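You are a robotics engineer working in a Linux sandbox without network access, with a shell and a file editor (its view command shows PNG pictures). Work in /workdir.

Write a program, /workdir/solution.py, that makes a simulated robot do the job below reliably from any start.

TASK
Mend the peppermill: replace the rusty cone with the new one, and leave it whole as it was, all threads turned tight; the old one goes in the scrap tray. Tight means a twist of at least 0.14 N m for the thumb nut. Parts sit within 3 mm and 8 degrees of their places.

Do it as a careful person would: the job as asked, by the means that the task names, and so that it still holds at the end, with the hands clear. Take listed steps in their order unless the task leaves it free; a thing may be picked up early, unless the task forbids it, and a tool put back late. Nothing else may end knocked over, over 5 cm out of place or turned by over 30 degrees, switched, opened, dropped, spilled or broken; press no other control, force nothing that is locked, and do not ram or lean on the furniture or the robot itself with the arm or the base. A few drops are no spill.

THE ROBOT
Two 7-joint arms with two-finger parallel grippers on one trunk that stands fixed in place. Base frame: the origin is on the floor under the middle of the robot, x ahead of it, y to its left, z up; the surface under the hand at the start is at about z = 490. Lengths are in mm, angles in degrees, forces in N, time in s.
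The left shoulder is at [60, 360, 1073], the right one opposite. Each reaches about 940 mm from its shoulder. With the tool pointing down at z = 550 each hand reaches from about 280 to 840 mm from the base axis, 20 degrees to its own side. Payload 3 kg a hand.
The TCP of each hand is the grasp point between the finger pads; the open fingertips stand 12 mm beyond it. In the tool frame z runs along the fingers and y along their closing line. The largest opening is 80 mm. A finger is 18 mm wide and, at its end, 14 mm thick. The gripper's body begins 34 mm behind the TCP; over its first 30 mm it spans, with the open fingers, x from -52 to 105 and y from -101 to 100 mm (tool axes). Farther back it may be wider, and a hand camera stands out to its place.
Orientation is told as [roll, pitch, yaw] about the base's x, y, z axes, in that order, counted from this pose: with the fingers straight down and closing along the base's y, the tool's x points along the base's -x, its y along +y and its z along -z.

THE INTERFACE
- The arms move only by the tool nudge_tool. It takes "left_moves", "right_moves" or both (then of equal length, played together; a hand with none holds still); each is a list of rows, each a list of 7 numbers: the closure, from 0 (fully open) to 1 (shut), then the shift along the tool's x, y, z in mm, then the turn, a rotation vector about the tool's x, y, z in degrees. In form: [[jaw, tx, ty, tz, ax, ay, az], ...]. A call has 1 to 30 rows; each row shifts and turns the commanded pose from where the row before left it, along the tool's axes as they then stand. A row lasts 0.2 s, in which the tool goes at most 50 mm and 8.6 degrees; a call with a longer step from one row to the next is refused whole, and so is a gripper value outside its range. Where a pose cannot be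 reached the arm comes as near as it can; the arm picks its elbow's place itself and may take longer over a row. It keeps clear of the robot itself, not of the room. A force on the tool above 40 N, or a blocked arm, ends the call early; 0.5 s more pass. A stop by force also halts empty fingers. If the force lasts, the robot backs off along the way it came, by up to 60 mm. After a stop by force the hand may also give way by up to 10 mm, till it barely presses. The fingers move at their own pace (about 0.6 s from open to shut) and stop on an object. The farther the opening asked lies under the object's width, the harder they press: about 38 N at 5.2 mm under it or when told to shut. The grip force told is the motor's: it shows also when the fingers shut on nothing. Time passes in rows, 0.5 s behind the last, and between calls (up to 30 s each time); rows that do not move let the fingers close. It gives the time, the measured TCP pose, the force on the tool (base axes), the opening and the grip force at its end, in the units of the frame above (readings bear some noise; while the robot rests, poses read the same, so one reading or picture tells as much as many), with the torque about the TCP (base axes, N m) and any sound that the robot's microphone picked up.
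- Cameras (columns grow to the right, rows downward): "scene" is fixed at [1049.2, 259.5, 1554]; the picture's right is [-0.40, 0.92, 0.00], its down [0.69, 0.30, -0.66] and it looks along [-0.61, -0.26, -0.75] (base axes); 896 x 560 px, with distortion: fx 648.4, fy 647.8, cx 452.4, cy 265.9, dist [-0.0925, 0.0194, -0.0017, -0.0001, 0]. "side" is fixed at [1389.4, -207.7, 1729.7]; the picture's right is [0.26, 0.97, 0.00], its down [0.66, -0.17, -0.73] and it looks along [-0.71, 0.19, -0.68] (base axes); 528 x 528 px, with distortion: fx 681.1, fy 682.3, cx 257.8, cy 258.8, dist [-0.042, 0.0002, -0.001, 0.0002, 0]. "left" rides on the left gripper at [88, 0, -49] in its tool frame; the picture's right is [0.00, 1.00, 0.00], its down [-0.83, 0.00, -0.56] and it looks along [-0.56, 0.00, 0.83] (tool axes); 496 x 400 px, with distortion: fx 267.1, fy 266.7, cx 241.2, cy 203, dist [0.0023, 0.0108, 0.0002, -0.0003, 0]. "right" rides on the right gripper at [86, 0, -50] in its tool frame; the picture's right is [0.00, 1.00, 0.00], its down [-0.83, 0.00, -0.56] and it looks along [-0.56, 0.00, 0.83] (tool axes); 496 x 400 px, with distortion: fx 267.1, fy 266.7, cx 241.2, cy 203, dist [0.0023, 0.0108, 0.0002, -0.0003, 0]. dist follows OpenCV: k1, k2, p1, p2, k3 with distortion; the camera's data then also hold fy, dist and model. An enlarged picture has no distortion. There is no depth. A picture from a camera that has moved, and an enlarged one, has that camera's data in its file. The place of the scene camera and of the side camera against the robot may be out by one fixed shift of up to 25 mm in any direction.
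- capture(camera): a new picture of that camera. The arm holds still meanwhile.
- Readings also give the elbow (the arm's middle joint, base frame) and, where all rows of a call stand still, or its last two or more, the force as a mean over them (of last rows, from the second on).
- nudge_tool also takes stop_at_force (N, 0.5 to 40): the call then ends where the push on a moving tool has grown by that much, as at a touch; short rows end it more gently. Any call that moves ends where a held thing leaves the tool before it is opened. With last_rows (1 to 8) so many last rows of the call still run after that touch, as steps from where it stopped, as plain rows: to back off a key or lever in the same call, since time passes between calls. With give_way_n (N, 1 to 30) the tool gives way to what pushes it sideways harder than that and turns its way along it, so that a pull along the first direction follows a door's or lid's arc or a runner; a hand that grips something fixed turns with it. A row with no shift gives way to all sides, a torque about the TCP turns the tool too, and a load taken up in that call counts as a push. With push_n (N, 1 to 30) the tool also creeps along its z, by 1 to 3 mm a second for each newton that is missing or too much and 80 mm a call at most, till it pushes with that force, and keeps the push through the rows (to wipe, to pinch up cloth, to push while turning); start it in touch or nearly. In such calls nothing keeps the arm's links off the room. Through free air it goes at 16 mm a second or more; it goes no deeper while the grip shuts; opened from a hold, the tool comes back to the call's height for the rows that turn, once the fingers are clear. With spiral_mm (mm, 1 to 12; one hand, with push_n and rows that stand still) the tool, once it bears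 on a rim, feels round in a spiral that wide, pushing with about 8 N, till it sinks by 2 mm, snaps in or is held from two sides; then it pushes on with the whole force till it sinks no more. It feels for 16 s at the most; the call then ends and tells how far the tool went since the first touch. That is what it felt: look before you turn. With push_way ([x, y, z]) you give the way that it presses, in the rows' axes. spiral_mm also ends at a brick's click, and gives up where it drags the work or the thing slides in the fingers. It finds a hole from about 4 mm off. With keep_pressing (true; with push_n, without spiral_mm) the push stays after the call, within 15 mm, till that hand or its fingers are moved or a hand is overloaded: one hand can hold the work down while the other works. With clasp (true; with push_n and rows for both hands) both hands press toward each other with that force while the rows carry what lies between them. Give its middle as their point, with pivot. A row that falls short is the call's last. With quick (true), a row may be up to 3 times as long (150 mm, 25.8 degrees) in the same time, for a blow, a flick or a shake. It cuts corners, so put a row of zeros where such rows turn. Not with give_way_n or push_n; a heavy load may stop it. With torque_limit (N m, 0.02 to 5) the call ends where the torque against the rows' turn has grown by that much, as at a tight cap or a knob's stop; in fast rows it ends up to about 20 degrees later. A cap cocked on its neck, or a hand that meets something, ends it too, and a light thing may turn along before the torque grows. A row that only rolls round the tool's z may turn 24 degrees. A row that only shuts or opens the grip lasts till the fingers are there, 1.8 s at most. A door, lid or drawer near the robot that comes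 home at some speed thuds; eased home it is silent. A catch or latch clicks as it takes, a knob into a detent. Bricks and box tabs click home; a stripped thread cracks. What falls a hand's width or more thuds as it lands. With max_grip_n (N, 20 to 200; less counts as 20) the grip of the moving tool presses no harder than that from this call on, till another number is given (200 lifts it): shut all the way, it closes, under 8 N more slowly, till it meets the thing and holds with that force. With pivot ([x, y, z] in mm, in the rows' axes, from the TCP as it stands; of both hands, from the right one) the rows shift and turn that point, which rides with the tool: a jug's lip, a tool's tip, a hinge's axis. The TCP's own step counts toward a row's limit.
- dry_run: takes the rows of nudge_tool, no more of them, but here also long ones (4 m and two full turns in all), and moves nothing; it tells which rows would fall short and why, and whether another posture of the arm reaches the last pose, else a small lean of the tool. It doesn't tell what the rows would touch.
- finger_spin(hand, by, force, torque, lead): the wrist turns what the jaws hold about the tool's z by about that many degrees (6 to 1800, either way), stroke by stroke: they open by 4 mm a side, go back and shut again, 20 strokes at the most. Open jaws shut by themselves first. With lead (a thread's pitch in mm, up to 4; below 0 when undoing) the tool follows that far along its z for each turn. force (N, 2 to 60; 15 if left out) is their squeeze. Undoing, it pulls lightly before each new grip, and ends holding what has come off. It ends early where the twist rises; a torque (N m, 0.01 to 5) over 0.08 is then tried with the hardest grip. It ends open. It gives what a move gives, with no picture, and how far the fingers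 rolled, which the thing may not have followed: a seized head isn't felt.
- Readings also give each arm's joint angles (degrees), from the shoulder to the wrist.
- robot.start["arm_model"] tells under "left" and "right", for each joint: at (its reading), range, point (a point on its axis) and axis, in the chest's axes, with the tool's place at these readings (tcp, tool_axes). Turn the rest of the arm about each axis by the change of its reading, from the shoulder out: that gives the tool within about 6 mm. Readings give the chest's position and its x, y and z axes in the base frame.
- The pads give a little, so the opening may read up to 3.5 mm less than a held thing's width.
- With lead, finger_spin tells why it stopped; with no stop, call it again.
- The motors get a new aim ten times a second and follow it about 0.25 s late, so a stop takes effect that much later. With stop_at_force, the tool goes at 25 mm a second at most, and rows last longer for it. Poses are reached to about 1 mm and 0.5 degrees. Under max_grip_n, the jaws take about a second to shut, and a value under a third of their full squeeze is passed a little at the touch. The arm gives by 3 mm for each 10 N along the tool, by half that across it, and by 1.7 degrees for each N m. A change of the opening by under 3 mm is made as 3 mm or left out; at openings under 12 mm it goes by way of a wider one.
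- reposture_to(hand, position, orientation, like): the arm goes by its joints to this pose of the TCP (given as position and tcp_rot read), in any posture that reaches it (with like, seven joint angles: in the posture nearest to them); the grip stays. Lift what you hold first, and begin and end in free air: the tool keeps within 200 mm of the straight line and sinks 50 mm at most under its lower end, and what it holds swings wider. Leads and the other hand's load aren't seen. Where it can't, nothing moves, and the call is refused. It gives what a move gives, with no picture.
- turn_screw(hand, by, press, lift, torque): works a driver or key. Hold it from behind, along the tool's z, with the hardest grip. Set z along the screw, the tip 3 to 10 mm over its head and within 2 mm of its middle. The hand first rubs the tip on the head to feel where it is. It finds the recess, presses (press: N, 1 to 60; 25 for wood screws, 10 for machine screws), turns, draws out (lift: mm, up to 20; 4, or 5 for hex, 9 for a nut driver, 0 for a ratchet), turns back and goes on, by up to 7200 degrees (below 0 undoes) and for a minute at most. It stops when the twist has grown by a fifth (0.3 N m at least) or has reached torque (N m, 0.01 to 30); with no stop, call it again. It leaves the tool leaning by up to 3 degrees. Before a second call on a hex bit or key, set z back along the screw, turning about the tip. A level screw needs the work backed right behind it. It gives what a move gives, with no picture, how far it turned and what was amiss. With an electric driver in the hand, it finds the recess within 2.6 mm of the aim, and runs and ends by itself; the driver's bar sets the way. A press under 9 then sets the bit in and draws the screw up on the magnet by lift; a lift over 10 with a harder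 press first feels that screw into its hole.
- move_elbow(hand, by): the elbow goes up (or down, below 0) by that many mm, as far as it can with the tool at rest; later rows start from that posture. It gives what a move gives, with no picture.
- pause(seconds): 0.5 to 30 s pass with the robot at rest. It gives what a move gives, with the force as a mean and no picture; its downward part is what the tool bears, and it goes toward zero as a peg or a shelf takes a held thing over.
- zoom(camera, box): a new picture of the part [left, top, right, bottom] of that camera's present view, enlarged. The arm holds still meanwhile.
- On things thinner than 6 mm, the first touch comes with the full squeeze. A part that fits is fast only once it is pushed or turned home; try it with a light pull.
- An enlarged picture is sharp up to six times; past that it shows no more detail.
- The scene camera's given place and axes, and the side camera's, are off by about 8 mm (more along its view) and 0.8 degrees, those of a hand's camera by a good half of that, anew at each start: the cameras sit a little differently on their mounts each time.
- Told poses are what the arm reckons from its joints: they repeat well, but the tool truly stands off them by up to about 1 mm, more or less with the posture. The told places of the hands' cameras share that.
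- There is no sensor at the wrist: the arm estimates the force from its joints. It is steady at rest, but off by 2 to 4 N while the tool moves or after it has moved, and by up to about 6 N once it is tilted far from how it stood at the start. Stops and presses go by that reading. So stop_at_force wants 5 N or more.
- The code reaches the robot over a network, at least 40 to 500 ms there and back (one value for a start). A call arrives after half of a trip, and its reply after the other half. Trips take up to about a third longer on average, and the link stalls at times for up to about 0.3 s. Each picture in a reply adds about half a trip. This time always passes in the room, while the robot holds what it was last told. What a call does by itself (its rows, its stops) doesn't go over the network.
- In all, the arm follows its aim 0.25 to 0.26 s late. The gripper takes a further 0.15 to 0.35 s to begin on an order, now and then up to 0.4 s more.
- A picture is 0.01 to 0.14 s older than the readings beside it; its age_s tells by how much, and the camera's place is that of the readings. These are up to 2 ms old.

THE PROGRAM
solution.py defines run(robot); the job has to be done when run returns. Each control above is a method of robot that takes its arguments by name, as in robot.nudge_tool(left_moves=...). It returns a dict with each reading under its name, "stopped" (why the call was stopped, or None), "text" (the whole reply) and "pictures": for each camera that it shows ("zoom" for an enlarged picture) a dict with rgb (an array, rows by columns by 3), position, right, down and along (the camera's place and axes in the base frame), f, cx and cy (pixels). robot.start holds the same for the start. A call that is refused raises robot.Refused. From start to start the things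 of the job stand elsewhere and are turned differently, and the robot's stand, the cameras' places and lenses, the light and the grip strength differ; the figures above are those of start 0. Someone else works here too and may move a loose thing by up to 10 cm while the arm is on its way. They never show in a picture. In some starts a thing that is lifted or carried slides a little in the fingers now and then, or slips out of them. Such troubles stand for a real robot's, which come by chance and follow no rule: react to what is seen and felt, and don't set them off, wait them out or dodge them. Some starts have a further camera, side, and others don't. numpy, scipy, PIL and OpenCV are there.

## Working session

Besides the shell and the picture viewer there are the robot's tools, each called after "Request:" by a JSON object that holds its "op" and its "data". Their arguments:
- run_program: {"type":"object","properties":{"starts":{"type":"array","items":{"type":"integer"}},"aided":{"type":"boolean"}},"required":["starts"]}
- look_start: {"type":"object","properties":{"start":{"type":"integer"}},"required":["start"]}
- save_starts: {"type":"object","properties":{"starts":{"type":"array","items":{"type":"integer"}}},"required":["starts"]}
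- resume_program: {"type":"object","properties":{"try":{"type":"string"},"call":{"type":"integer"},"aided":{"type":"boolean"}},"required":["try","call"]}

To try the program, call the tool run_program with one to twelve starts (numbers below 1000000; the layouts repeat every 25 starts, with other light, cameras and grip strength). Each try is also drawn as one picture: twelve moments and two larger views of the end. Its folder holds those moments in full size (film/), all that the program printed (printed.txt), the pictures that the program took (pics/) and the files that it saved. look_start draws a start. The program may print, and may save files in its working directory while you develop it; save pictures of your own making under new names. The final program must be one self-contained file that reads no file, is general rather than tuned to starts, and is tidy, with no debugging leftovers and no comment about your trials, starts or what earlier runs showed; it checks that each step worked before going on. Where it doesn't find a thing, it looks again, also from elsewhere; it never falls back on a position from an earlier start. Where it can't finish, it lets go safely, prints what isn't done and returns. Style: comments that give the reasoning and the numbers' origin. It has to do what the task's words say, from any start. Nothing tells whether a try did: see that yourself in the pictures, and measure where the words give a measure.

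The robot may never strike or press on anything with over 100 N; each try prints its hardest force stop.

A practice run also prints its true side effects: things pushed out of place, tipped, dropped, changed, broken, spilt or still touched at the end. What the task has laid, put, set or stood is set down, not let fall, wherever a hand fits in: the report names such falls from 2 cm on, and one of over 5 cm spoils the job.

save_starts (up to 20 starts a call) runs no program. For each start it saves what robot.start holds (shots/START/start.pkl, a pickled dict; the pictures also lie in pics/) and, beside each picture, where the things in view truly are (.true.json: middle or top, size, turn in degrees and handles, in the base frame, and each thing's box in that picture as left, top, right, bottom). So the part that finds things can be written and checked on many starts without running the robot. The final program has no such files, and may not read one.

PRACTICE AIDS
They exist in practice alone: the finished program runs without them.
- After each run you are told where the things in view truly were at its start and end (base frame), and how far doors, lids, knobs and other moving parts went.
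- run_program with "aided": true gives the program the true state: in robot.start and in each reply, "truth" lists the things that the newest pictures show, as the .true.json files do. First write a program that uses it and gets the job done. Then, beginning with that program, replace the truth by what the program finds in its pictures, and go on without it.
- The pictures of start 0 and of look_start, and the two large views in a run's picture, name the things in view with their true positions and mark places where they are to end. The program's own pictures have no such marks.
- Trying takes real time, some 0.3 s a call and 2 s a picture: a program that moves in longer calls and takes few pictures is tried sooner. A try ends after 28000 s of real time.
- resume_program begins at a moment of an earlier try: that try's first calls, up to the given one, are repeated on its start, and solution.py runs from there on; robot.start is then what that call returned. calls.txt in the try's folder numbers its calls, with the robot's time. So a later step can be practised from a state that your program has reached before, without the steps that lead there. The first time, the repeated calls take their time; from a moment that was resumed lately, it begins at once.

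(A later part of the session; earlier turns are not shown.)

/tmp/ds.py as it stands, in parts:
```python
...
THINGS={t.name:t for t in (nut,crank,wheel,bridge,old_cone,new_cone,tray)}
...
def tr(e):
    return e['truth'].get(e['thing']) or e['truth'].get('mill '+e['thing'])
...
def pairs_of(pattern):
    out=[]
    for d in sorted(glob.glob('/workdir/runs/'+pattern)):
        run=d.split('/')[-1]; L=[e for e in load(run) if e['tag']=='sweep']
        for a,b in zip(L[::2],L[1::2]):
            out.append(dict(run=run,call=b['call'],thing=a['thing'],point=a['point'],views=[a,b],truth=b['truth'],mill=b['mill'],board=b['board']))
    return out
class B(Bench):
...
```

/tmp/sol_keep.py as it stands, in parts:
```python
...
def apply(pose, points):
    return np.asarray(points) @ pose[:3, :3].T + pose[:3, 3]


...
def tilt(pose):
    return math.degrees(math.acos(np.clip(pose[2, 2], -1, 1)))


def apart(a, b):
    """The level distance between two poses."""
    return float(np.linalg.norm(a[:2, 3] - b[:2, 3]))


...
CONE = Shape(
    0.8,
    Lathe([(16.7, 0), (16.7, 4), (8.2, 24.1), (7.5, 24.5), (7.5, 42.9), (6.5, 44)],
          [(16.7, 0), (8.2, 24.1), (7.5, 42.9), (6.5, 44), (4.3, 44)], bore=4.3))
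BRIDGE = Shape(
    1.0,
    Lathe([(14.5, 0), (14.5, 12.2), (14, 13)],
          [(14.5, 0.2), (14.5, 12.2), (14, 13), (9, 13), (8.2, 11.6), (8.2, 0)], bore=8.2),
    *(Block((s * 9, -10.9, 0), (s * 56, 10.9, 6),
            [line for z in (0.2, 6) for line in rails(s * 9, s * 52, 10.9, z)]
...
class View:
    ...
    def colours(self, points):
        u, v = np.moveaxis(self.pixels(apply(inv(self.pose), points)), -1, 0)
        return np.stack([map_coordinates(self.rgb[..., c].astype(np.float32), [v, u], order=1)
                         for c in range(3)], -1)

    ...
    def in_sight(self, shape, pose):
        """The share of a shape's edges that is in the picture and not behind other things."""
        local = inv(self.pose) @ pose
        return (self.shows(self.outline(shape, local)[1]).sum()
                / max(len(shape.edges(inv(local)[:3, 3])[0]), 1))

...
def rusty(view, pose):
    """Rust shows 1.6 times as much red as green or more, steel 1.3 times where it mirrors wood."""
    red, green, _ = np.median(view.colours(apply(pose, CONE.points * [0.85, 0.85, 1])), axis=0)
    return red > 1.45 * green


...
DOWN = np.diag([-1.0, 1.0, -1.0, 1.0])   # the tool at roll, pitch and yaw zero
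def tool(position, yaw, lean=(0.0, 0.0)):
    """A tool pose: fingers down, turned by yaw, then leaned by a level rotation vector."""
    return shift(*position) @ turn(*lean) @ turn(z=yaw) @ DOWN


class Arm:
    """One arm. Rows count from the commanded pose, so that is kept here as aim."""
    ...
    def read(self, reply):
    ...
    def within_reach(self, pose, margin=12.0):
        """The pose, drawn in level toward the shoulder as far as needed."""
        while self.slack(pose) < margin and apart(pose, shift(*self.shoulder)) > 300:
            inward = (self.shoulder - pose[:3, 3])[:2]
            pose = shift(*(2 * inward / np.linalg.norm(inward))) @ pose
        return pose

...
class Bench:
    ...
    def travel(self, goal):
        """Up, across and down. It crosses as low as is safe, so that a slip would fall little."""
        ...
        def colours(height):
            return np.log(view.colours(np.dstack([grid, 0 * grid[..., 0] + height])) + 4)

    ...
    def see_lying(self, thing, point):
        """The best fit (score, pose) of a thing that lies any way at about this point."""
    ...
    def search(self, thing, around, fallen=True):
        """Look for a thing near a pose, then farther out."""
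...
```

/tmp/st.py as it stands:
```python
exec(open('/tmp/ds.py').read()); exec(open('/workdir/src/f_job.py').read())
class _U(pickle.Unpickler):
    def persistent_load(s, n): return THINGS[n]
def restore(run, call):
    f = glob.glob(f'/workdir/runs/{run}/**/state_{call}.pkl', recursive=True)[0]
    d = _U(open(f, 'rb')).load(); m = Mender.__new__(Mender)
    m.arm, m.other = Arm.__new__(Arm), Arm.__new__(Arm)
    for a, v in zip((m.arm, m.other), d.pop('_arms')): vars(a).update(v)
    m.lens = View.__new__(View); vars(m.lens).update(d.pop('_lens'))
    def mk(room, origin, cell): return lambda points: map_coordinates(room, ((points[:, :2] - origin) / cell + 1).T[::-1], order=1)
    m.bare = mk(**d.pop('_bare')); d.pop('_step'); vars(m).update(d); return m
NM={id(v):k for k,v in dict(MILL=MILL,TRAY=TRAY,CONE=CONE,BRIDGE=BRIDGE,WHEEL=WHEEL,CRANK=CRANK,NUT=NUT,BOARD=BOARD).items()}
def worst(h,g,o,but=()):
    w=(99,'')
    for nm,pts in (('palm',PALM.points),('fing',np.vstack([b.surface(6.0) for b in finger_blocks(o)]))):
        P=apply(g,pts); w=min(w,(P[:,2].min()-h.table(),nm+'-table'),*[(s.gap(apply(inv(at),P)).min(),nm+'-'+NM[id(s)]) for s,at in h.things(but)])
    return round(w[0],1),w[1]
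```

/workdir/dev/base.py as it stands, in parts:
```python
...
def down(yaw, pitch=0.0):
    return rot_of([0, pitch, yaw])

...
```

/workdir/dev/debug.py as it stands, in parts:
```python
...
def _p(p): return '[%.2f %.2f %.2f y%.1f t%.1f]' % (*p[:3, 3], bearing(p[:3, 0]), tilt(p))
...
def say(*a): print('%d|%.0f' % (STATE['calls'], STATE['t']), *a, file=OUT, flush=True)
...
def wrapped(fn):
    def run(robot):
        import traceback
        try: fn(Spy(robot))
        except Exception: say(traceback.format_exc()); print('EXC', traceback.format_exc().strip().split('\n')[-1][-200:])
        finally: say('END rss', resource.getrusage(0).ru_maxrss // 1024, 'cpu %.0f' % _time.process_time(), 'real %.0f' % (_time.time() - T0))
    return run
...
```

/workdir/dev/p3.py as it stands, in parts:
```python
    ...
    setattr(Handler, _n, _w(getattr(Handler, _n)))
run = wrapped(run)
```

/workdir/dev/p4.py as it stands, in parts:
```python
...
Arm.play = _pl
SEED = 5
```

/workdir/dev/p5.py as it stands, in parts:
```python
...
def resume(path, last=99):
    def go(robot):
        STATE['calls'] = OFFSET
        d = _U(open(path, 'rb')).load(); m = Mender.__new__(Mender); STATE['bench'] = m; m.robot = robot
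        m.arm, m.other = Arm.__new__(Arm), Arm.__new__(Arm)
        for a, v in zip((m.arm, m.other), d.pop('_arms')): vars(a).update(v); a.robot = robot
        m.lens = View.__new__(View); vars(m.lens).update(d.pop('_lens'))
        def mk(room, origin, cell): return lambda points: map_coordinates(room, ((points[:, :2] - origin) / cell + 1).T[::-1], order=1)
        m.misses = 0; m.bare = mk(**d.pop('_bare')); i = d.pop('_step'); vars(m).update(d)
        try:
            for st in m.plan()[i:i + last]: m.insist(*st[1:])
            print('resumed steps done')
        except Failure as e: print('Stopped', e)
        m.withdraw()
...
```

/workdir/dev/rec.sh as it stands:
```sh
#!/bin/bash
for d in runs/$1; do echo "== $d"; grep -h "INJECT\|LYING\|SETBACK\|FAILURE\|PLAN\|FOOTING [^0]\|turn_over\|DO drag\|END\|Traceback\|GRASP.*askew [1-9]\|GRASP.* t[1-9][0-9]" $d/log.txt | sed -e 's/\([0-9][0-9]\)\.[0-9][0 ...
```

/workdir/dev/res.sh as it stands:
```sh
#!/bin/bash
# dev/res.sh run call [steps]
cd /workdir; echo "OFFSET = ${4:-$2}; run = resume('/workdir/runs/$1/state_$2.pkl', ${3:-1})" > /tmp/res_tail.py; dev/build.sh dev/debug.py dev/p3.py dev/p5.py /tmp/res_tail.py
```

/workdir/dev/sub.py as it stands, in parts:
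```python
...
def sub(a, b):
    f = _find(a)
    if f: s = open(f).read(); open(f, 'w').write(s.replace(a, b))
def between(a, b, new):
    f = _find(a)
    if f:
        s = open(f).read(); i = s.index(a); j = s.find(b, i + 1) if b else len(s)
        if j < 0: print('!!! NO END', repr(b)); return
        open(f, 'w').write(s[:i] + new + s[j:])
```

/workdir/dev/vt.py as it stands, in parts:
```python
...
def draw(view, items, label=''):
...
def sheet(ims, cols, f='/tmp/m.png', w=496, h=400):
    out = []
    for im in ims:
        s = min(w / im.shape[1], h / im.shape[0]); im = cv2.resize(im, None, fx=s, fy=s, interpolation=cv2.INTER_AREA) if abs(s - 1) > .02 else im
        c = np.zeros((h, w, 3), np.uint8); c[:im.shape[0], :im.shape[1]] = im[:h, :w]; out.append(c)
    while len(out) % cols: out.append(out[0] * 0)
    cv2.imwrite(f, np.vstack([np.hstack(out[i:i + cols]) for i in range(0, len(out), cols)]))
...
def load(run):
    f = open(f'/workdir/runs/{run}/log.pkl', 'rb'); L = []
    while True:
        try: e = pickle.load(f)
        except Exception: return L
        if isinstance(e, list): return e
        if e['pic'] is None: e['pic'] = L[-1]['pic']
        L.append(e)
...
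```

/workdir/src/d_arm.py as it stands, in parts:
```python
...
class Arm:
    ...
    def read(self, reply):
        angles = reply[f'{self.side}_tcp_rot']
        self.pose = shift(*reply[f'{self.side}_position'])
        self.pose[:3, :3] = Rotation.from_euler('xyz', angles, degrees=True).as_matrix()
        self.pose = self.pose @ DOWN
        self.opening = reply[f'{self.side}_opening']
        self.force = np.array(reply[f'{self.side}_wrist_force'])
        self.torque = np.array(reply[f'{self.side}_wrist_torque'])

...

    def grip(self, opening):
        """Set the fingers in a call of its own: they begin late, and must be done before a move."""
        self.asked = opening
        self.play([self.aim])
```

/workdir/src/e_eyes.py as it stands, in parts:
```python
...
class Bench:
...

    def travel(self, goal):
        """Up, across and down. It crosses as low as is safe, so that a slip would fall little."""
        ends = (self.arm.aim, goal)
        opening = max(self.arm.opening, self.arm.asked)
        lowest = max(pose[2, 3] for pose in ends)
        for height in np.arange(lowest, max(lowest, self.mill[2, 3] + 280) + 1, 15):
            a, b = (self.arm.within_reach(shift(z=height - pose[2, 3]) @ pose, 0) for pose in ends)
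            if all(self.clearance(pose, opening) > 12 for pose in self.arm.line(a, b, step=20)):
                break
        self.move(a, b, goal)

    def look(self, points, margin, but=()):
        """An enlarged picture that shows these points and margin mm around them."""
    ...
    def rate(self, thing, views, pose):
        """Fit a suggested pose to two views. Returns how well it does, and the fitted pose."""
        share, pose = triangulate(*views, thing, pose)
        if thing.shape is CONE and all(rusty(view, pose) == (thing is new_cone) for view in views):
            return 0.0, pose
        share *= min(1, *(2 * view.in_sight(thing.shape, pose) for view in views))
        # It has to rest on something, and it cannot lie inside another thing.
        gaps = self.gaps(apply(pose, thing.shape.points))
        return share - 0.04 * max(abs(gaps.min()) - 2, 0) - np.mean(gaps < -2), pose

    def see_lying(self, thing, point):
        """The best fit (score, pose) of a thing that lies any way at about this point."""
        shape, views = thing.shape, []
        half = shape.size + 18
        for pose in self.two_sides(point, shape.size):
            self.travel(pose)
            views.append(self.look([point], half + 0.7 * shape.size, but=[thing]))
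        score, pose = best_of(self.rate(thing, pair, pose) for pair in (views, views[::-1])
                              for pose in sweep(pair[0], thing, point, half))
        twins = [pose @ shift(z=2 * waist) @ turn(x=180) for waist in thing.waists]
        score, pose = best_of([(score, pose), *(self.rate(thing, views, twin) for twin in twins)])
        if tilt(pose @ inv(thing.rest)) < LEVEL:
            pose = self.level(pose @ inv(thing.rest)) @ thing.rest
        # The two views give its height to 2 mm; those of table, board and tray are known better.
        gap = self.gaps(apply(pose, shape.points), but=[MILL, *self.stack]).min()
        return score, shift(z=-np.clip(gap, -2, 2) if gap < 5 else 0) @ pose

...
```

```bash
cd /workdir && cat src/c_vision.py
```

```text
# --------------------------------------------------------------------------------------- vision

class View:
    """A picture with its camera. error leads from the camera's told pose to its true one."""

    def __init__(self, picture, error=np.eye(4)):
        self.told = shift(*picture['position'])
        self.told[:3, :3] = np.array([picture[k] for k in ('right', 'down', 'along')]).T
        self.pose = self.told @ error
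        self.focal = np.array([picture['f'], picture.get('fy', picture['f'])])
        self.centre = np.array([picture['cx'], picture['cy']])
        self.rgb = np.ascontiguousarray(picture['rgb'])
        if picture.get('dist') is not None:
            matrix = np.vstack([np.c_[np.diag(self.focal), self.centre], [0, 0, 1]])
            self.rgb = cv2.undistort(self.rgb, matrix, np.array(picture['dist'], float))
        self.limit = np.array(self.rgb.shape[1::-1]) - 1
        smooth = cv2.GaussianBlur(self.rgb.astype(np.float32), (0, 0), 1.0)
        self.gy, self.gx = np.gradient(smooth, axis=(0, 1))
        # Most pixels show no edge, so the median slope is that of the grain.
        self.grain = max(1.5, 2.5 * float(np.median(np.sqrt((self.gx**2 + self.gy**2).sum(2)))))
        self.fields = {}
        self.screens = []   # (shape, pose) of known things that may hide others

    def pixels(self, local):
        """The pixels of points that are given in the camera's frame."""
        return self.centre + self.focal * local[..., :2] / np.maximum(local[..., 2:], 1.0)

    def at_height(self, pixels, height):
        rays = np.c_[(pixels - self.centre) / self.focal, np.ones(len(pixels))]
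        rays = rays @ self.pose[:3, :3].T
        return self.pose[:3, 3] + rays * (height - self.pose[2, 3]) / rays[:, 2:]

    def scale(self, point):
        """Pixels per mm at a point."""
        return self.focal[0] / max(apply(inv(self.pose), point)[2], 1.0)

    def shows(self, pixels):
        return ((pixels > 2) & (pixels < self.limit - 2)).all(axis=-1)

    def colours(self, points):
        u, v = np.moveaxis(self.pixels(apply(inv(self.pose), points)), -1, 0)
        return np.stack([map_coordinates(self.rgb[..., c].astype(np.float32), [v, u], order=1)
                         for c in range(3)], -1)

    def field(self, blur):
        """Edge directions as complex numbers of twice the angle, whatever the contrast."""
        if blur not in self.fields:
            xx, yy, xy = ((a * b).sum(2) for a, b in
                          ((self.gx, self.gx), (self.gy, self.gy), (self.gx, self.gy)))
            level = cv2.dilate(xx + yy, np.ones((5, 5))) + self.grain**2
            parts = [cv2.GaussianBlur(v / level, (0, 0), blur) for v in (xx - yy, 2 * xy)]
            self.fields[blur] = np.pad(parts[0] + 1j * parts[1], 1).astype(np.complex64)
        return self.fields[blur]

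    def field_at(self, blur, local):
        """The same at points in the camera's frame; it is zero outside the picture."""
        spots = np.clip(self.pixels(local.astype(np.float32)) + 1.5, 0, self.limit + 2).astype(int)
        return self.field(blur)[spots[..., 1], spots[..., 0]]

    def project(self, local, points, directions):
        """The pixels of a shape's edge points, and the edges' normals in the picture."""
        pixels = self.pixels(apply(local, points))
        along = self.pixels(apply(local, points + 1e-3 * directions)) - pixels
        along /= np.linalg.norm(along, axis=1, keepdims=True) + 1e-12
        return pixels, along[:, ::-1] * [1, -1]

    def outline(self, shape, local, coarse=1.0):
        """The edges of a shape posed in the camera's frame: points, pixels, pixel normals."""
        points, directions = shape.edges(inv(local)[:3, 3], coarse)
        for screen, pose in self.screens:
            camera = inv(pose) @ self.pose
            seen = ~screen.hides(apply(camera @ local, points), camera[:3, 3])
            points, directions = points[seen], directions[seen]
        return points, *self.project(local, points, directions)

    def in_sight(self, shape, pose):
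        """The share of a shape's edges that is in the picture and not behind other things."""
        local = inv(self.pose) @ pose
        return (self.shows(self.outline(shape, local)[1]).sum()
                / max(len(shape.edges(inv(local)[:3, 3])[0]), 1))

    def edges_near(self, pixels, normals, reach):
        """The offset of the likeliest edge along each normal, and its weight from 0 to 1."""
        t = np.arange(-math.ceil(reach) - 1.0, math.ceil(reach) + 1.5, 0.5)
        spots = (pixels[:, None] + t[:, None] * normals[:, None]).astype(np.float32)
        gx, gy = (cv2.remap(g, spots, None, cv2.INTER_LINEAR) for g in (self.gx, self.gy))
        across = ((gx * normals[:, :1, None] + gy * normals[:, 1:, None]) ** 2).sum(2)
        total = (gx**2 + gy**2).sum(2)
        before, here, after = across[:, :-2], across[:, 1:-1], across[:, 2:]
        # An edge counts if it runs within 25 degrees of the model's.
        peak = (here >= before) & (here > after) & (here > 0.82 * total[:, 1:-1])
        weight = peak * here / (here + self.grain**2)
        best = (np.arange(len(pixels)), (weight * np.exp(-(t[1:-1] / reach) ** 2)).argmax(1))
        a, b, c = before[best], here[best], after[best]
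        offset = t[1:-1][best[1]] + 0.25 * (a - c) / np.minimum(a - 2 * b + c, -1e-6)
        return np.clip(offset, t[0], t[-1]), weight[best] * self.shows(pixels)


COARSE, FINE = (3.0, 2.0), (1.5, 1.0, 0.6, 0.4)


def fit(sights, place, spread, reaches=FINE):
    """Find the parameters that lay the shapes' edges on those of the pictures.

    sights lists (view, shape); place(parameters) gives each shape's pose in its camera's frame;
    spread is how far each parameter is expected to lie from zero. Each round looks for edges
    within its reach, in mm. Returns the parameters and the share of the edges that was found.
    """
    spread = np.array(spread, float)
    x = np.zeros(len(spread))
    for reach in reaches:
        matches = []
        for (view, shape), local in zip(sights, place(x)):
            scale = view.focal[0] / max(apply(local, shape.middle)[2], 1.0)
            points, pixels, normals = view.outline(shape, local)
            if len(points) < 20:
                return x, 0.0
            offset, weight = view.edges_near(pixels, normals, max(reach * scale, 4 * reach))
            # The models are good to about 0.15 mm, the edges in a picture to half a pixel.
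            matches.append((view, points, pixels + offset[:, None] * normals, normals, weight,
                            max(0.15 * scale, 0.5)))

        def misfit(x):
            return np.concatenate([
                ((view.pixels(apply(local, points)) - target) * normals).sum(1) / noise
                for (view, points, target, normals, _, noise), local in zip(matches, place(x))])

        found = np.concatenate([m[4] for m in matches])
        # Neighbouring points share their errors: a picture counts as 25 independent ones.
        worth = np.concatenate([m[4] * 25 / len(m[4]) for m in matches])
        error = misfit(x)
        slopes = np.array([(misfit(x + d) - error) / 0.01 for d in 0.01 * np.eye(len(x))]).T
        step = np.zeros(len(x))
        for _ in range(6):
            weight = worth / (1 + ((error + slopes @ step) / (3 * reach)) ** 2)
            step = -np.linalg.solve(slopes.T @ (weight[:, None] * slopes) + np.diag(spread**-2),
                                    slopes.T @ (weight * error) + x * spread**-2)
        x = x + step
    return x, float(np.mean(found * (abs(misfit(x)) < 2)))


def refine(view, shape, pose, spread, axes=np.eye(3)):
    """Fit one pose. spread holds for shifts along and turns about the axes (base by default)."""
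    def moved(x):
        return (shift(*(pose[:3, 3] + axes @ x[:3])) @ turn(*(axes @ x[3:]))
                @ shift(*-pose[:3, 3]) @ pose)
    camera = inv(view.pose)
    x, share = fit([(view, shape)], lambda x: [camera @ moved(x)], spread)
    return share, moved(x)


def template(normals):
    """The factors that turn a field's values into 1 where its edges have these normals."""
    return ((normals[:, 0] - 1j * normals[:, 1]) ** 2).astype(np.complex64)


def scan(view, shape, poses, half, ways=np.eye(3)[:2]):
    """Slide the shape from each pose by up to half along two ways; the best places come first."""
    camera, hits = inv(view.pose), []
    for pose in poses:
        points, pixels, normals = view.outline(shape, camera @ pose, coarse=2.0)
        if view.shows(pixels).sum() < 10:
            continue
        # The wider the scan, the more the edges are blurred: some 50 x 50 slides always cover it.
        scale = view.scale(apply(pose, shape.middle))
        blur = max(1.0, round(max(0.6 * min(shape.step, 1.5), half / 30) * scale * 2) / 2)
        ticks = np.linspace(-half, half, 1 + 2 * math.ceil(half * scale / blur / 1.2))
        slides = np.stack(np.meshgrid(ticks, ticks), -1).reshape(-1, 2) @ ways
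        local = apply(camera @ pose, points) + (slides @ camera[:3, :3].T)[:, None]
        score = (view.field_at(blur, local) @ template(normals)).real / len(points)
        hits.append((float(score.max()) * math.sqrt(blur), shift(*slides[score.argmax()]) @ pose))
    return [pose for _, pose in sorted(hits, key=lambda hit: -hit[0])]


def best_of(hits):
    return max(hits, key=lambda hit: hit[0])


def locate(view, shape, poses, half, spread, axes=np.eye(3), tries=3):
    """The best fit (share of edges found, pose) near the poses, sliding in the axes' x-y plane."""
    hits = scan(view, shape, poses, half, axes.T[:2])[:tries]
    return best_of([(0.0, poses[0]), *(refine(view, shape, pose, spread, axes) for pose in hits)])


def sweep(view, thing, point, half):
    """The twelve likeliest poses of a thing that lies any way within half mm of a point.

    The picture's edges are sorted into twelve directions and mapped onto the level plane through
    the point. There a slide of the thing is a plain shift, so all slides are scored at once.
    """
    shape, camera = thing.shape, inv(view.pose)
    cell = shape.size / 24
    slides, width = math.ceil(half / cell), cell * view.scale(point)
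    ticks = np.arange(-slides - 48, slides + 49) * cell
    plane = point + np.stack(np.meshgrid(ticks, ticks, [0], indexing='ij'), -1)[:, :, 0]
    spots = view.pixels(apply(camera, plane)).astype(np.float32) + 1
    # Each edge is widened by about a cell, since the attitudes are only samples.
    disc = cv2.getStructuringElement(cv2.MORPH_ELLIPSE, (1 + 2 * round(0.7 * width),) * 2)
    layers = []
    for way in np.exp(-2j * np.pi * np.arange(12) / 12).astype(np.complex64):
        layer = cv2.dilate(np.maximum((view.field(1.0) * way).real, 0) ** 2, disc)
        layer = cv2.GaussianBlur(layer, (0, 0), width / 2)
        layers.append(cv2.remap(layer, spots, None, cv2.INTER_LINEAR))
    windows = sliding_window_view(np.array(layers), (1 + 2 * slides,) * 2, axis=(1, 2))

    hits = []
    for attitude in thing.attitudes:
        pose = shift(*point) @ attitude @ shift(*-shape.middle)
        edges = shape.edges(apply(inv(pose), view.pose[:3, 3]), 1.5 * cell / shape.step)
        pixels, normals = view.project(camera @ pose, *edges)
        cells = np.clip((view.at_height(pixels, point[2]) - point)[:, :2] / cell + 48.5, 0, 96)
        ways = np.round(np.arctan2(normals[:, 1], normals[:, 0]) * 12 / np.pi) % 12
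        keys = np.c_[ways, cells].astype(int)
        # Edges that fall together count once. Chance alone gives about 0.1 for each.
        keys = keys[np.unique(keys // 2, axis=0, return_index=True)[1]]
        score = (windows[tuple(keys.T)].mean(axis=0) - 0.1) * math.sqrt(len(keys))
        best = np.array(np.unravel_index(score.argmax(), score.shape))
        hits.append((score.max(), shift(*(best - slides) * cell) @ pose))

    marks = shape.middle + shape.size * np.array([[0, 0, 0], [0, 0, 1], [not shape.round, 0, 0]])
    found = []
    for _, pose in sorted(hits, key=lambda hit: -hit[0]):
        if len(found) < 12 and all(np.linalg.norm(apply(pose - other, marks), axis=1).max()
                                   > 0.4 * shape.size for other in found):
            found.append(pose)
    return found


def triangulate(first, second, thing, pose):
    """Fit a pose that the first view suggests to both. Returns the share found and the pose."""
    shape, camera, other = thing.shape, inv(first.pose), inv(second.pose)
    turns = [0.2, 0.2, 10] if thing is tray else [10, 10, 10]   # the tray always stands level
    # The sweep is good to two of its cells.
    swung = [pose @ turn(z=swing) for swing in ([0] if shape.round else [0, -2, 2])]
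    pose = next(iter(scan(first, shape, swung, shape.size / 12)), pose)
    x, _ = fit([(first, shape)], lambda x: [camera @ varied(pose, x)], [8, 8, 8, *turns],
               COARSE + FINE[:-1])
    pose = varied(pose, x)
    # One view leaves the distance open.
    ray = apply(pose, shape.middle) - first.pose[:3, 3]
    ways = np.outer([1, 0], ray / np.linalg.norm(ray))
    pose = next(iter(scan(second, shape, [pose], 25, ways)), pose)
    # The last three parameters allow for the arm's own error between the two views.
    x, share = fit([(first, shape), (second, shape)],
                   lambda x: [camera @ shift(*x[6:]) @ varied(pose, x),
                              other @ shift(*-x[6:]) @ varied(pose, x)],
                   [4, 4, 4, *turns, 0.3, 0.3, 0.3], COARSE + FINE)
    return share, varied(pose, x)


def rusty(view, pose):
    """Rust shows 1.6 times as much red as green or more, steel 1.3 times where it mirrors wood."""
    red, green, _ = np.median(view.colours(apply(pose, CONE.points * [0.85, 0.85, 1])), axis=0)
    return red > 1.45 * green


def blue_bowls(view):
    """Where the mill's blue hopper may be, as rough middles of its rim; the largest comes first."""
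    red, green, blue = np.moveaxis(cv2.blur(view.rgb, (3, 3)) + 6.0, -1, 0)
    mask = ((blue > 1.3 * green) & (blue > 1.6 * red)).astype(np.uint8)
    mask = cv2.morphologyEx(mask, cv2.MORPH_OPEN, np.ones((3, 3)))
    count, labels, stats, middles = cv2.connectedComponentsWithStats(mask)
    found, used = [], np.zeros(count, bool)
    for label in sorted(range(1, count), key=lambda k: -stats[k, cv2.CC_STAT_AREA])[:5]:
        if used[label] or stats[label, cv2.CC_STAT_AREA] < 60:
            continue
        # Bridge and crank cut the bowl into several patches.
        near = np.linalg.norm(middles - middles[label], axis=1) < stats[label, 2:4].max()
        used |= near
        rows, columns = np.nonzero(near[labels] & (labels > 0))
        rays = np.c_[(np.c_[columns, rows] - view.centre) / view.focal, np.ones(len(rows))]
        rays /= np.linalg.norm(rays, axis=1, keepdims=True)
        # Seen head-on from any side, the bowl is as wide as its rim, which gives its distance.
        facing = Rotation.align_vectors([[0, 0, 1]], [rays.mean(axis=0)])[0]
        rays = facing.apply(rays)
        middle, radius = cv2.minEnclosingCircle((rays[:, :2] / rays[:, 2:]).astype(np.float32))
        local = facing.inv().apply([*middle, 1.0]) * HOPPER_RADIUS / radius
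        found.append(apply(view.pose, local))
    # The job is set out on a table in front of the robot.
    return [rim for rim in found if 250 < rim[0] < 1150 and abs(rim[1]) < 750 and rim[2] > 450]


def oddities(view, size, height):
    """Where unknown things stand out from the ground, as points at a height, and how much."""
    scale = view.focal[0] / (view.pose[2, 3] - height)
    ground = cv2.medianBlur(view.rgb, min(2 * int(1.75 * size * scale) + 1, 255))
    odd = np.abs(np.log((view.rgb + 12.0) / (ground + 12.0))).max(axis=2).astype(np.float32)
    known = np.zeros(odd.shape, np.uint8)
    for shape, pose in view.screens:
        for piece in shape.pieces:
            pixels = view.pixels(apply(inv(view.pose) @ pose, piece.surface(8.0)))
            cv2.fillConvexPoly(known, cv2.convexHull(pixels.clip(-9999, 9999).astype(np.int32)), 1)
    odd[cv2.dilate(known, np.ones((7, 7))) > 0] = 0
    # The opening takes out what is as thin as a groove in the table.
    odd = cv2.morphologyEx(odd, cv2.MORPH_OPEN, np.ones((3, 3)))
    odd = cv2.GaussianBlur(odd, (0, 0), 5 * scale)
    window = np.ones((1 + 2 * int(min(size, 30) * scale),) * 2)
    # The grain of the wood differs from its surroundings by up to a fifth.
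    rows, columns = np.nonzero((odd == cv2.dilate(odd, window)) & (odd > 0.22))
    return view.at_height(np.c_[columns, rows], height), odd[rows, columns]
```

```bash
cd /workdir && cat > /tmp/t2.py <<'E'
exec(open('/tmp/st.py').read())
m=restore('039_start138',236)
for k,v in m.loose.items(): print(k.name, ypr(v))
print(ypr(m.board), ypr(m.mill))
L=load('039_start138')
for e in L:
    if e['call']>=243: 
        for k,v in e['truth'].items(): print(k,v.get('centre'),v.get('yaw'),v.get('tilt'))
        break
P=[p for p in pairs_of('039_start138') if p['call'] in (243,192,275,298)]
ims=[]
for p in P:
    b=B(p); s,pose=b.see_lying(THINGS[p['thing']],p['point'])
    print(p['call'],s,ypr(pose))
    for v in b.V: ims.append(draw(v,[(THINGS[p['thing']].shape,pose)],str(p['call'])))
sheet(ims,4,w=400,h=320)
E
python3 /tmp/t2.py
```

```text
scrap tray [ 693.52 -188.32  784.34   94.16    0.  ]
new cone [729.63 149.23 784.34  78.     0.  ]
thumb nut [561.37   0.11 770.2  -67.32   0.  ]
crank [513.37  64.11 771.13  88.61   2.5 ]
setting wheel [481.37 -15.89 770.07 -42.69   0.  ]
[756.6  -25.96 770.34  94.05   0.  ] [705.97 -32.08 784.32  80.71   0.  ]
peppermill [701.0, -32.0, 866.0] -99.0 0
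new cone [729.0, 148.0, 806.0] -131.0 0
mill bridge [568.0, -20.0, 784.0] -128.0 10
setting wheel [482.0, -15.0, 775.0] 101.0 0
mill crank [514.0, 105.0, 789.0] 89.0 3
thumb nut [557.0, 6.0, 781.0] 108.0 0
rusty cone [705.0, -32.0, 894.0] -99.0 0
green work board [755.0, -25.0, 777.0] -86.0 0
scrap tray [692.0, -188.0, 795.0] -86.0 0
192 0.6400858824118011 [563.6  -28.95 772.8  105.06   0.  ]
243 0.4038355062047405 [570.07 -20.46 779.43  51.96  10.55]
275 0.5455840954892647 [720.2   46.61 875.06 173.79  82.27]
298 0.5044773506186224 [801.16 194.7  785.92   4.41  97.7 ]
```

View /tmp/m.png

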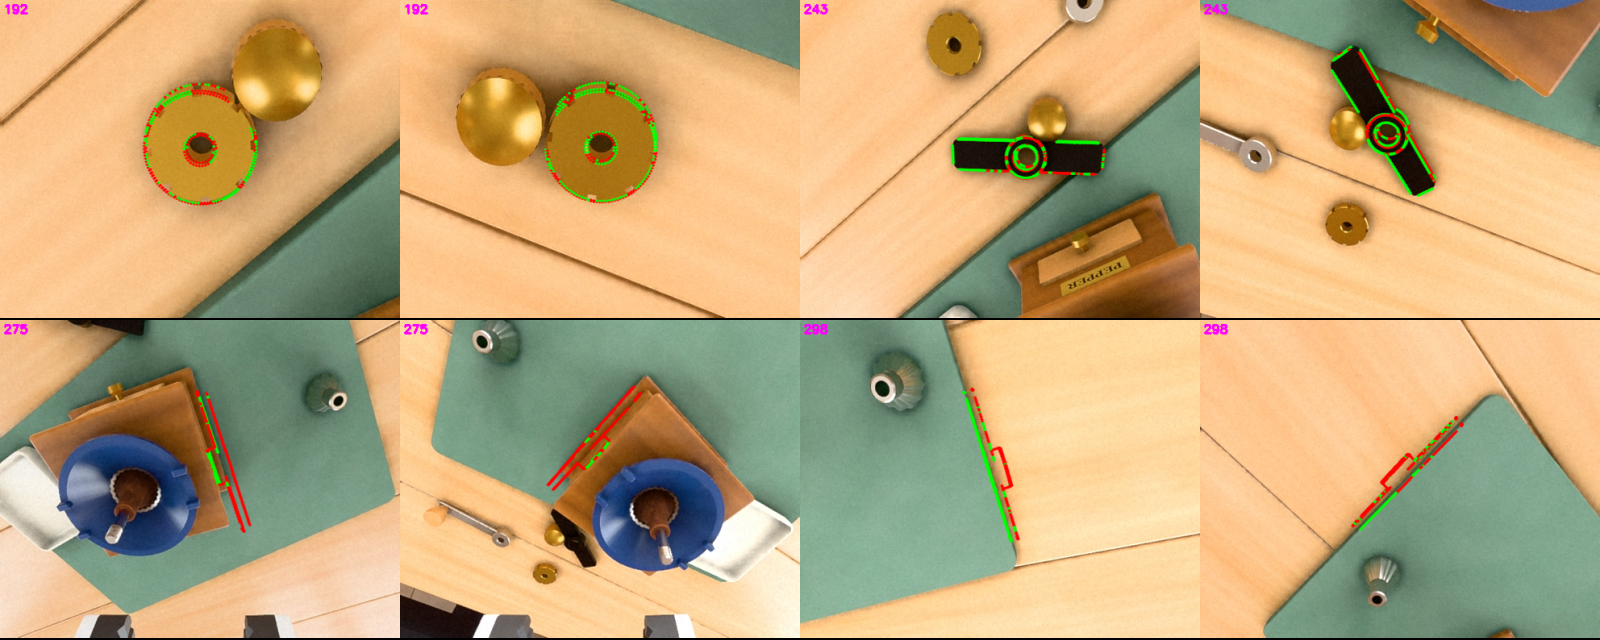

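```bash
cd /workdir && cat > /tmp/t3.py <<'E'
exec(open('/tmp/ds.py').read())
import re
for d in sorted(glob.glob('/workdir/runs/0[23]*')):
    try: txt=open(d+'/log.txt').read()
    except Exception: continue
    if 'LYING bridge' not in txt: continue
    run=d.split('/')[-1]
    for p in pairs_of(run):
        if p['thing']!='bridge': continue
        l=[l for l in txt.split('\n') if l.startswith('%d|'%p['call']) and 'LYING bridge' in l]
        if not l: continue
        sc=float(re.search(r'score (-?[\d.]+)',l[0]).group(1))
        if sc<0.33: continue
        b=B(p); s,pose=b.see_lying(bridge,p['point']); t=tr(p)
        off=np.linalg.norm(apply(pose,BRIDGE.middle)-t['centre']) if t else -1
        out=[]
        for v in b.V:
            c=np.median(v.colours(apply(pose,BRIDGE.points*[.85,.85,1])),axis=0); out.append((c.round(0),np.median(v.rgb.reshape(-1,3),axis=0)))
        print(run,p['call'],'%.2f off %.0f tilt %.0f'%(s,off,tilt(pose)),*['%s/%s=%.2f'%(c,m,c.max()/m.max()) for c,m in out],flush=True)
E
timeout 560 python3 /tmp/t3.py
```

```text
022_start1 290 0.71 off 1 tilt 0 [27. 19. 12.]/[224. 182. 135.]=0.12 [24. 14.  7.]/[218. 175. 125.]=0.11
022_start10 292 0.63 off 0 tilt 0 [20. 16. 15.]/[231. 183. 130.]=0.09 [15.  9.  7.]/[218. 170. 118.]=0.07
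022_start10 308 0.66 off 0 tilt 0 [19. 15. 15.]/[224. 176. 124.]=0.08 [16.  9.  7.]/[229. 178. 121.]=0.07
022_start6 247 0.77 off 1 tilt 0 [29. 19. 13.]/[240. 190. 136.]=0.12 [26. 14.  7.]/[240. 188. 134.]=0.11
024_start14 180 0.75 off 2 tilt 0 [29. 20. 13.]/[254. 221. 153.]=0.11 [28. 16.  8.]/[254. 222. 154.]=0.11
024_start14 245 0.38 off 5 tilt 170 [20. 12.  7.]/[209. 190. 148.]=0.10 [32. 32. 33.]/[148. 169. 141.]=0.20
024_start14 253 0.72 off 2 tilt 37 [20. 12.  7.]/[114. 143. 121.]=0.14 [41. 36. 34.]/[115. 146. 123.]=0.28
024_start2 171 0.66 off 1 tilt 0 [21. 17. 14.]/[112. 144. 121.]=0.15 [16. 11. 10.]/[112. 137. 114.]=0.12
024_start23 181 0.81 off 1 tilt 0 [42. 35. 28.]/[255. 252. 181.]=0.16 [40. 30. 23.]/[255. 254. 185.]=0.16
024_start5 187 0.75 off 1 tilt 0 [23. 23. 23.]/[111. 146. 130.]=0.16 [13. 11. 10.]/[ 98. 128. 111.]=0.10
024_start8 259 0.65 off 1 tilt 170 [22. 16.  8.]/[209. 167. 116.]=0.11 [20. 12.  5.]/[211. 167. 115.]=0.09
026_start16 210 0.65 off 0 tilt 0 [33. 24. 19.]/[255. 206. 153.]=0.13 [24. 14.  9.]/[227. 180. 130.]=0.11
026_start5 160 0.73 off 1 tilt 0 [25. 23. 23.]/[226. 181. 130.]=0.11 [19. 18. 18.]/[230. 183. 130.]=0.08
026_start7 201 0.78 off 1 tilt 0 [28. 20. 15.]/[239. 188. 135.]=0.12 [20. 13.  8.]/[216. 168. 120.]=0.09
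032_start1 238 0.49 off 4 tilt 0 [22. 15.  7.]/[165. 139. 111.]=0.13 [21. 14.  5.]/[178. 147. 115.]=0.12
032_start1 242 0.51 off 3 tilt 0 [24. 17.  8.]/[178. 150. 121.]=0.13 [25. 16.  7.]/[195. 159. 126.]=0.13
032_start1 250 0.39 off 210 tilt 89 [152. 130. 100.]/[205. 165. 119.]=0.74 [108. 144. 121.]/[216. 173. 125.]=0.67
032_start1 254 0.49 off 214 tilt 104 [168. 135.  95.]/[196. 158. 121.]=0.86 [110. 133.  95.]/[232. 184. 133.]=0.57
032_start1 258 0.57 off 3 tilt 0 [19. 13.  6.]/[ 97. 122. 101.]=0.16 [21. 12.  5.]/[104. 120. 105.]=0.17
032_start11 186 0.50 off 1 tilt 176 [29. 21.  9.]/[119. 152. 127.]=0.19 [25. 17.  8.]/[112. 137. 115.]=0.18
032_start11 190 0.52 off 2 tilt 175 [32. 23. 11.]/[129. 164. 137.]=0.20 [28. 19.  9.]/[119. 147. 123.]=0.19
032_start11 203 0.58 off 1 tilt 179 [27. 20. 12.]/[110. 141. 115.]=0.19 [29. 21. 13.]/[129. 160. 129.]=0.18
032_start6 228 0.80 off 1 tilt 0 [29. 19. 10.]/[249. 195. 138.]=0.12 [25. 13.  5.]/[235. 182. 128.]=0.11
032_start6 244 0.75 off 2 tilt 16 [23. 14.  5.]/[127. 152. 123.]=0.15 [21. 12.  3.]/[143. 149. 119.]=0.14
032_start6 259 0.75 off 1 tilt 18 [22. 13.  5.]/[136. 149. 119.]=0.15 [21. 12.  3.]/[144. 149. 119.]=0.14
036_start105 182 0.74 off 1 tilt 0 [40. 29. 21.]/[253. 211. 149.]=0.16 [32. 22. 14.]/[252. 198. 139.]=0.13
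036_start105 202 0.73 off 1 tilt 0 [38. 28. 20.]/[253. 202. 142.]=0.15 [31. 21. 13.]/[243. 190. 134.]=0.13
036_start105 216 0.74 off 1 tilt 0 [40. 29. 21.]/[253. 209. 147.]=0.16 [30. 20. 13.]/[241. 189. 132.]=0.12
036_start105 236 0.73 off 0 tilt 0 [37. 27. 19.]/[251. 198. 139.]=0.15 [35. 24. 16.]/[254. 211. 149.]=0.14
036_start109 177 0.75 off 1 tilt 0 [27. 18. 14.]/[243. 203. 156.]=0.11 [27. 15. 10.]/[254. 211. 160.]=0.11
```

```bash
cd /workdir && sed -n 1,75p src/a_geometry.py; cat dev/sub.py; cat dev/build.sh
```

```text
"""Mend the peppermill with the left arm and its hand camera.

The mill is a stack on a fixed spindle: cone, bridge, setting wheel, crank, thumb nut. Only the
nut has a thread. The program unscrews it, lays the upper four parts out on the table, stands the
rusty cone in the scrap tray, and builds the stack up again over the new cone.

The metal parts mirror their surroundings, so their colour says little. They are found by their
edges instead: a model of each thing is fitted to the edges in enlarged pictures. Lengths are in
mm and angles in degrees; a pose is a 4 x 4 matrix from a thing's own frame to the base frame.
"""
import contextlib
import itertools
import math
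from dataclasses import dataclass, field

import cv2
import numpy as np
from numpy.lib.stride_tricks import sliding_window_view
from scipy.ndimage import map_coordinates
from scipy.spatial.transform import Rotation


class Failure(Exception):
    """A step cannot be finished."""


class Setback(Exception):
    """A step went wrong in a way that a new look and a new attempt may mend."""


# ---------------------------------------------------------------------------------------- poses

def shift(x=0.0, y=0.0, z=0.0):
    pose = np.eye(4)
    pose[:3, 3] = x, y, z
    return pose


def turn(x=0.0, y=0.0, z=0.0):
    """The pose that turns by this rotation vector."""
    pose = np.eye(4)
    pose[:3, :3] = cv2.Rodrigues(np.radians([x, y, z]))[0]
    return pose


def apply(pose, points):
    return np.asarray(points) @ pose[:3, :3].T + pose[:3, 3]


def varied(pose, change):
    """The pose shifted by change[:3] along its own axes and turned by change[3:] about them."""
    return pose @ shift(*change[:3]) @ turn(*change[3:6])


def wrap(angle, period=360.0):
    return (angle + period / 2) % period - period / 2


def bearing(vector):
    return math.degrees(math.atan2(vector[1], vector[0]))


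def tilt(pose):
    return math.degrees(math.acos(np.clip(pose[2, 2], -1, 1)))


def apart(a, b):
    """The level distance between two poses."""
    return float(np.linalg.norm(a[:2, 3] - b[:2, 3]))


inv = np.linalg.inv


# --------------------------------------------------------------------------------------- shapes
import glob
def _find(a):
    hits = [f for f in sorted(glob.glob('/workdir/src/*.py')) for _ in range(open(f).read().count(a))]
    if len(hits) != 1: print('!!! NOT APPLIED', len(hits), repr(a[:90])); return None
    return hits[0]
def sub(a, b):
    f = _find(a)
    if f: s = open(f).read(); open(f, 'w').write(s.replace(a, b))
def between(a, b, new):
    f = _find(a)
    if f:
        s = open(f).read(); i = s.index(a); j = s.find(b, i + 1) if b else len(s)
        if j < 0: print('!!! NO END', repr(b)); return
        open(f, 'w').write(s[:i] + new + s[j:])
#!/bin/bash
cd /workdir; cat src/a_geometry.py src/b_models.py src/b2_parts.py src/c_vision.py src/d_arm.py src/e_eyes.py $(ls src/f_job.py 2>/dev/null) "$@" > solution.py; python3 -m py_compile solution.py && wc -l solution.py
```

```bash
cd /workdir && cat > /tmp/ed.py <<'E'
exec(open('/workdir/dev/sub.py').read())
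between('def rusty(view, pose):', 'def blue_bowls', '''def has_colour(thing, view, pose):
    """Whether the colour at a pose may be the thing's, for those whose outline can mislead."""
    colour = np.median(view.colours(apply(pose, thing.shape.points * [0.85, 0.85, 1])), axis=0)
    if thing is bridge:   # any straight edge is like it, but it is under 0.3 as bright as the ground
        return colour.max() < 0.45 * np.median(view.rgb.max(axis=2))
    # Rust shows 1.6 times as much red as green or more, steel 1.3 times where it mirrors wood.
    return thing.shape is not CONE or (colour[0] > 1.45 * colour[1]) == (thing is old_cone)


''')
between("        if thing.shape is CONE and all(rusty", "    def see_lying", '''        if not any(has_colour(thing, view, pose) for view in views):
            return 0.0, pose
        share *= min(1, *(2 * view.in_sight(thing.shape, pose) for view in views))
        # It rests on something or hangs on the spindle, and it cannot lie inside another thing,
        # though it may have pushed a loose one aside a little.
        points = apply(pose, thing.shape.points)
        gaps = self.gaps(points)
        floating = gaps.min() if apart(pose, self.mill) > 4 else 0
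        sunk = -self.gaps(points, but=self.loose).min()
        return share - 0.04 * (max(floating, sunk, 2) - 2) - np.mean(gaps < -2), pose

''')
between("    def travel(self, goal):", "        ends = (self.arm.aim, goal)", '''    def travel(self, goal):
        """Go to a pose in free air, and arrive there with the arm in its plain posture."""
        self.cross(goal)
        if self.arm.wrung():
            # On the way to another posture the tool may sink 50 mm, and what it holds swings.
            self.cross(self.arm.within_reach(tool((*goal[:2, 3], self.mill[2, 3] + 380), 0)))
            self.arm.unwring()
            self.cross(goal)

    def cross(self, goal):
        """Up, across and down. It crosses as low as is safe, so that a slip would fall little."""
''')
sub("""        self.opening = reply[f'{self.side}_opening']
        self.force = np.array(reply[f'{self.side}_wrist_force'])
""", """        self.opening = reply[f'{self.side}_opening']
        self.joints = reply[f'{self.side}_joint angles']
""")
sub('''    def grip(self, opening):
        """Set the fingers''', '''    def wrung(self):
        """Whether the first joint has swung round to the back, where it cramps the whole arm.

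        That may happen near the robot, as the upper arm passes through the vertical. In the
        plain posture that joint faces the hand, which is never over 70 degrees to the side.
        """
        return abs(self.joints[0]) > 110

    def unwring(self):
        """Go back to the plain posture, elbow up, with the tool ending where it is."""
        angles = Rotation.from_matrix((self.aim @ DOWN)[:3, :3]).as_euler('xyz', degrees=True)
        with contextlib.suppress(self.robot.Refused):
            self.read(self.robot.reposture_to(
                hand=self.side, position=self.aim[:3, 3].tolist(), orientation=angles.tolist(),
                like=[0, 20, 0, 90, 0, 90, self.joints[6]]))

    def grip(self, opening):
        """Set the fingers''')
E
python3 /tmp/ed.py; grep -n "\.force\b" src/*.py dev/*.py | head; python3 - <<'E'
p='/workdir/dev/p3.py'
s=open(p).read()
s=s.replace("run = wrapped(run)","""_unw = Arm.unwring
def _uw(s):
    a = s.joints; _unw(s); say('UNWRING', a, s.joints, _p(s.pose), s.opening)
Arm.unwring = _uw
run = wrapped(run)""")
open(p,'w').write(s)
p='/workdir/dev/p4.py'
s=open(p).read()
s=s.replace("SEED = 5","SEED = 5")
open(p,'w').write(s)
p='/workdir/dev/rec.sh'
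s=open(p).read()
s=s.replace('"INJECT','"UNWRING\\|INJECT')
open(p,'w').write(s)
E
sed -i "s/        for a, v in zip((m.arm, m.other), d.pop('_arms')): vars(a).update(v); a.robot = robot/        for a, v in zip((m.arm, m.other), d.pop('_arms')): vars(a).update(v); a.robot = robot; a.joints = robot.start[a.side + '_joint angles']/" dev/p5.py; dev/res.sh 039_start129 273 5
```

```text
dev/base.py:24:        s.force = np.array(r[s.side + '_wrist_force'], float)
dev/base.py:64:    print(tag, 't', r['time_s'], 'p', H.p, 'rot', r[H.side + '_tcp_rot'], 'F', H.force, 'T', H.torque, 'open', H.opening, 'grip', r[H.side + '_gripper_force'], 'stopped', r['stopped'], extra)
dev/e6.py:10:        print(tag, 'z', L.p[2], 'yaw', L.r['left_tcp_rot'][2], 'F', L.force, 'Tz', L.torque[2], L.r['stopped'], [l for l in L.r['text'].split('\n') if 'sound' in l], ' | '.join(f"{o['name'][-5:]} {o['centre']} {o['yaw']} t{o['tilt']}" for o in r['truth'] if o['name'] in ('thumb nut', 'peppermill', 'mill crank')))
dev/fallback_019.py:559:        self.force = np.array(reply[f'{self.side}_wrist_force'])
dev/x1.py:18:        print('touch', op, arm.feel(tool((700, 250, 785), -20), 6.0, 5.0), arm.pose[:3, 3], arm.force)
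dev/x1.py:24:        print('touch lean', lean, arm.feel(g(785), 6.0, 5.0), arm.pose[:3, 3], arm.force)
dev/x1.py:30:    print('press', arm.feel(tool(p + [0, 0, 0], yaw), 6.0, 10.0), arm.pose[:3, 3], arm.force)
dev/x1.py:32:    print(arm.play(arm.line(a, shift(-50, 30, 0) @ a, step=8)), arm.pose[:3, 3], arm.force)
2158 solution.py
```

Request:
{"op": "resume_program", "data": {"try": "039_start129", "call": 273, "aided": true}}

```text
start 129: the program ran to its end; ended at 1206 s after 242 calls; force stops 0; side effects: mill cone old was dropped, not set down; picture: runs/041_start129/film.png
truly, at the start (base frame, mm): peppermill middle [792.0, 163.0, 866.0], turned -89.0 degrees; new cone middle [829.0, 389.0, 782.0], turned -2.0 degrees; mill bridge middle [796.0, 164.0, 908.0], turned -89.0 degrees; setting wheel middle [796.0, 164.0, 921.0], turned -89.0 degrees; mill crank middle [797.0, 123.0, 945.0], turned -89.0 degrees; thumb nut middle [796.0, 164.0, 951.0], turned -89.0 degrees; rusty cone middle [796.0, 164.0, 894.0], turned -89.0 degrees; scrap tray top [775.0, -28.0, 788.0], turned -90.0 degrees; scrap tray middle [775.0, -28.0, 795.0], turned -90.0 degrees
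truly, at the end (base frame, mm): peppermill middle [791.0, 164.0, 866.0], turned -89.0 degrees; new cone middle [796.0, 164.0, 894.0], turned -34.0 degrees; mill bridge middle [606.0, 340.0, 776.0], turned 1.0 degrees; setting wheel middle [635.0, 116.0, 775.0], turned 47.0 degrees; mill crank middle [577.0, 230.0, 789.0], turned -132.0 degrees; thumb nut middle [653.0, 194.0, 781.0], turned 115.0 degrees; rusty cone middle [751.0, -28.0, 810.0], turned -87.0 degrees; scrap tray top [775.0, -28.0, 788.0], turned -90.0 degrees
Trying again: the bridge did not go down to its seat.
Trying again: the bridge did not go down to its seat.
Trying again: the bridge did not go down to its seat.
Trying again: the bridge did not go down to its seat.
Trying again: the bridge did not go down to its seat.
Trying again: the bridge did not go down to its seat.
Trying again: the bridge did not go down to its seat.
Trying again: the bridge did not go down to its seat.
Trying again: the bridge did not go down to its seat.
Trying again: the bridge did not go down to its seat.
Stopped ten attempts failed
```

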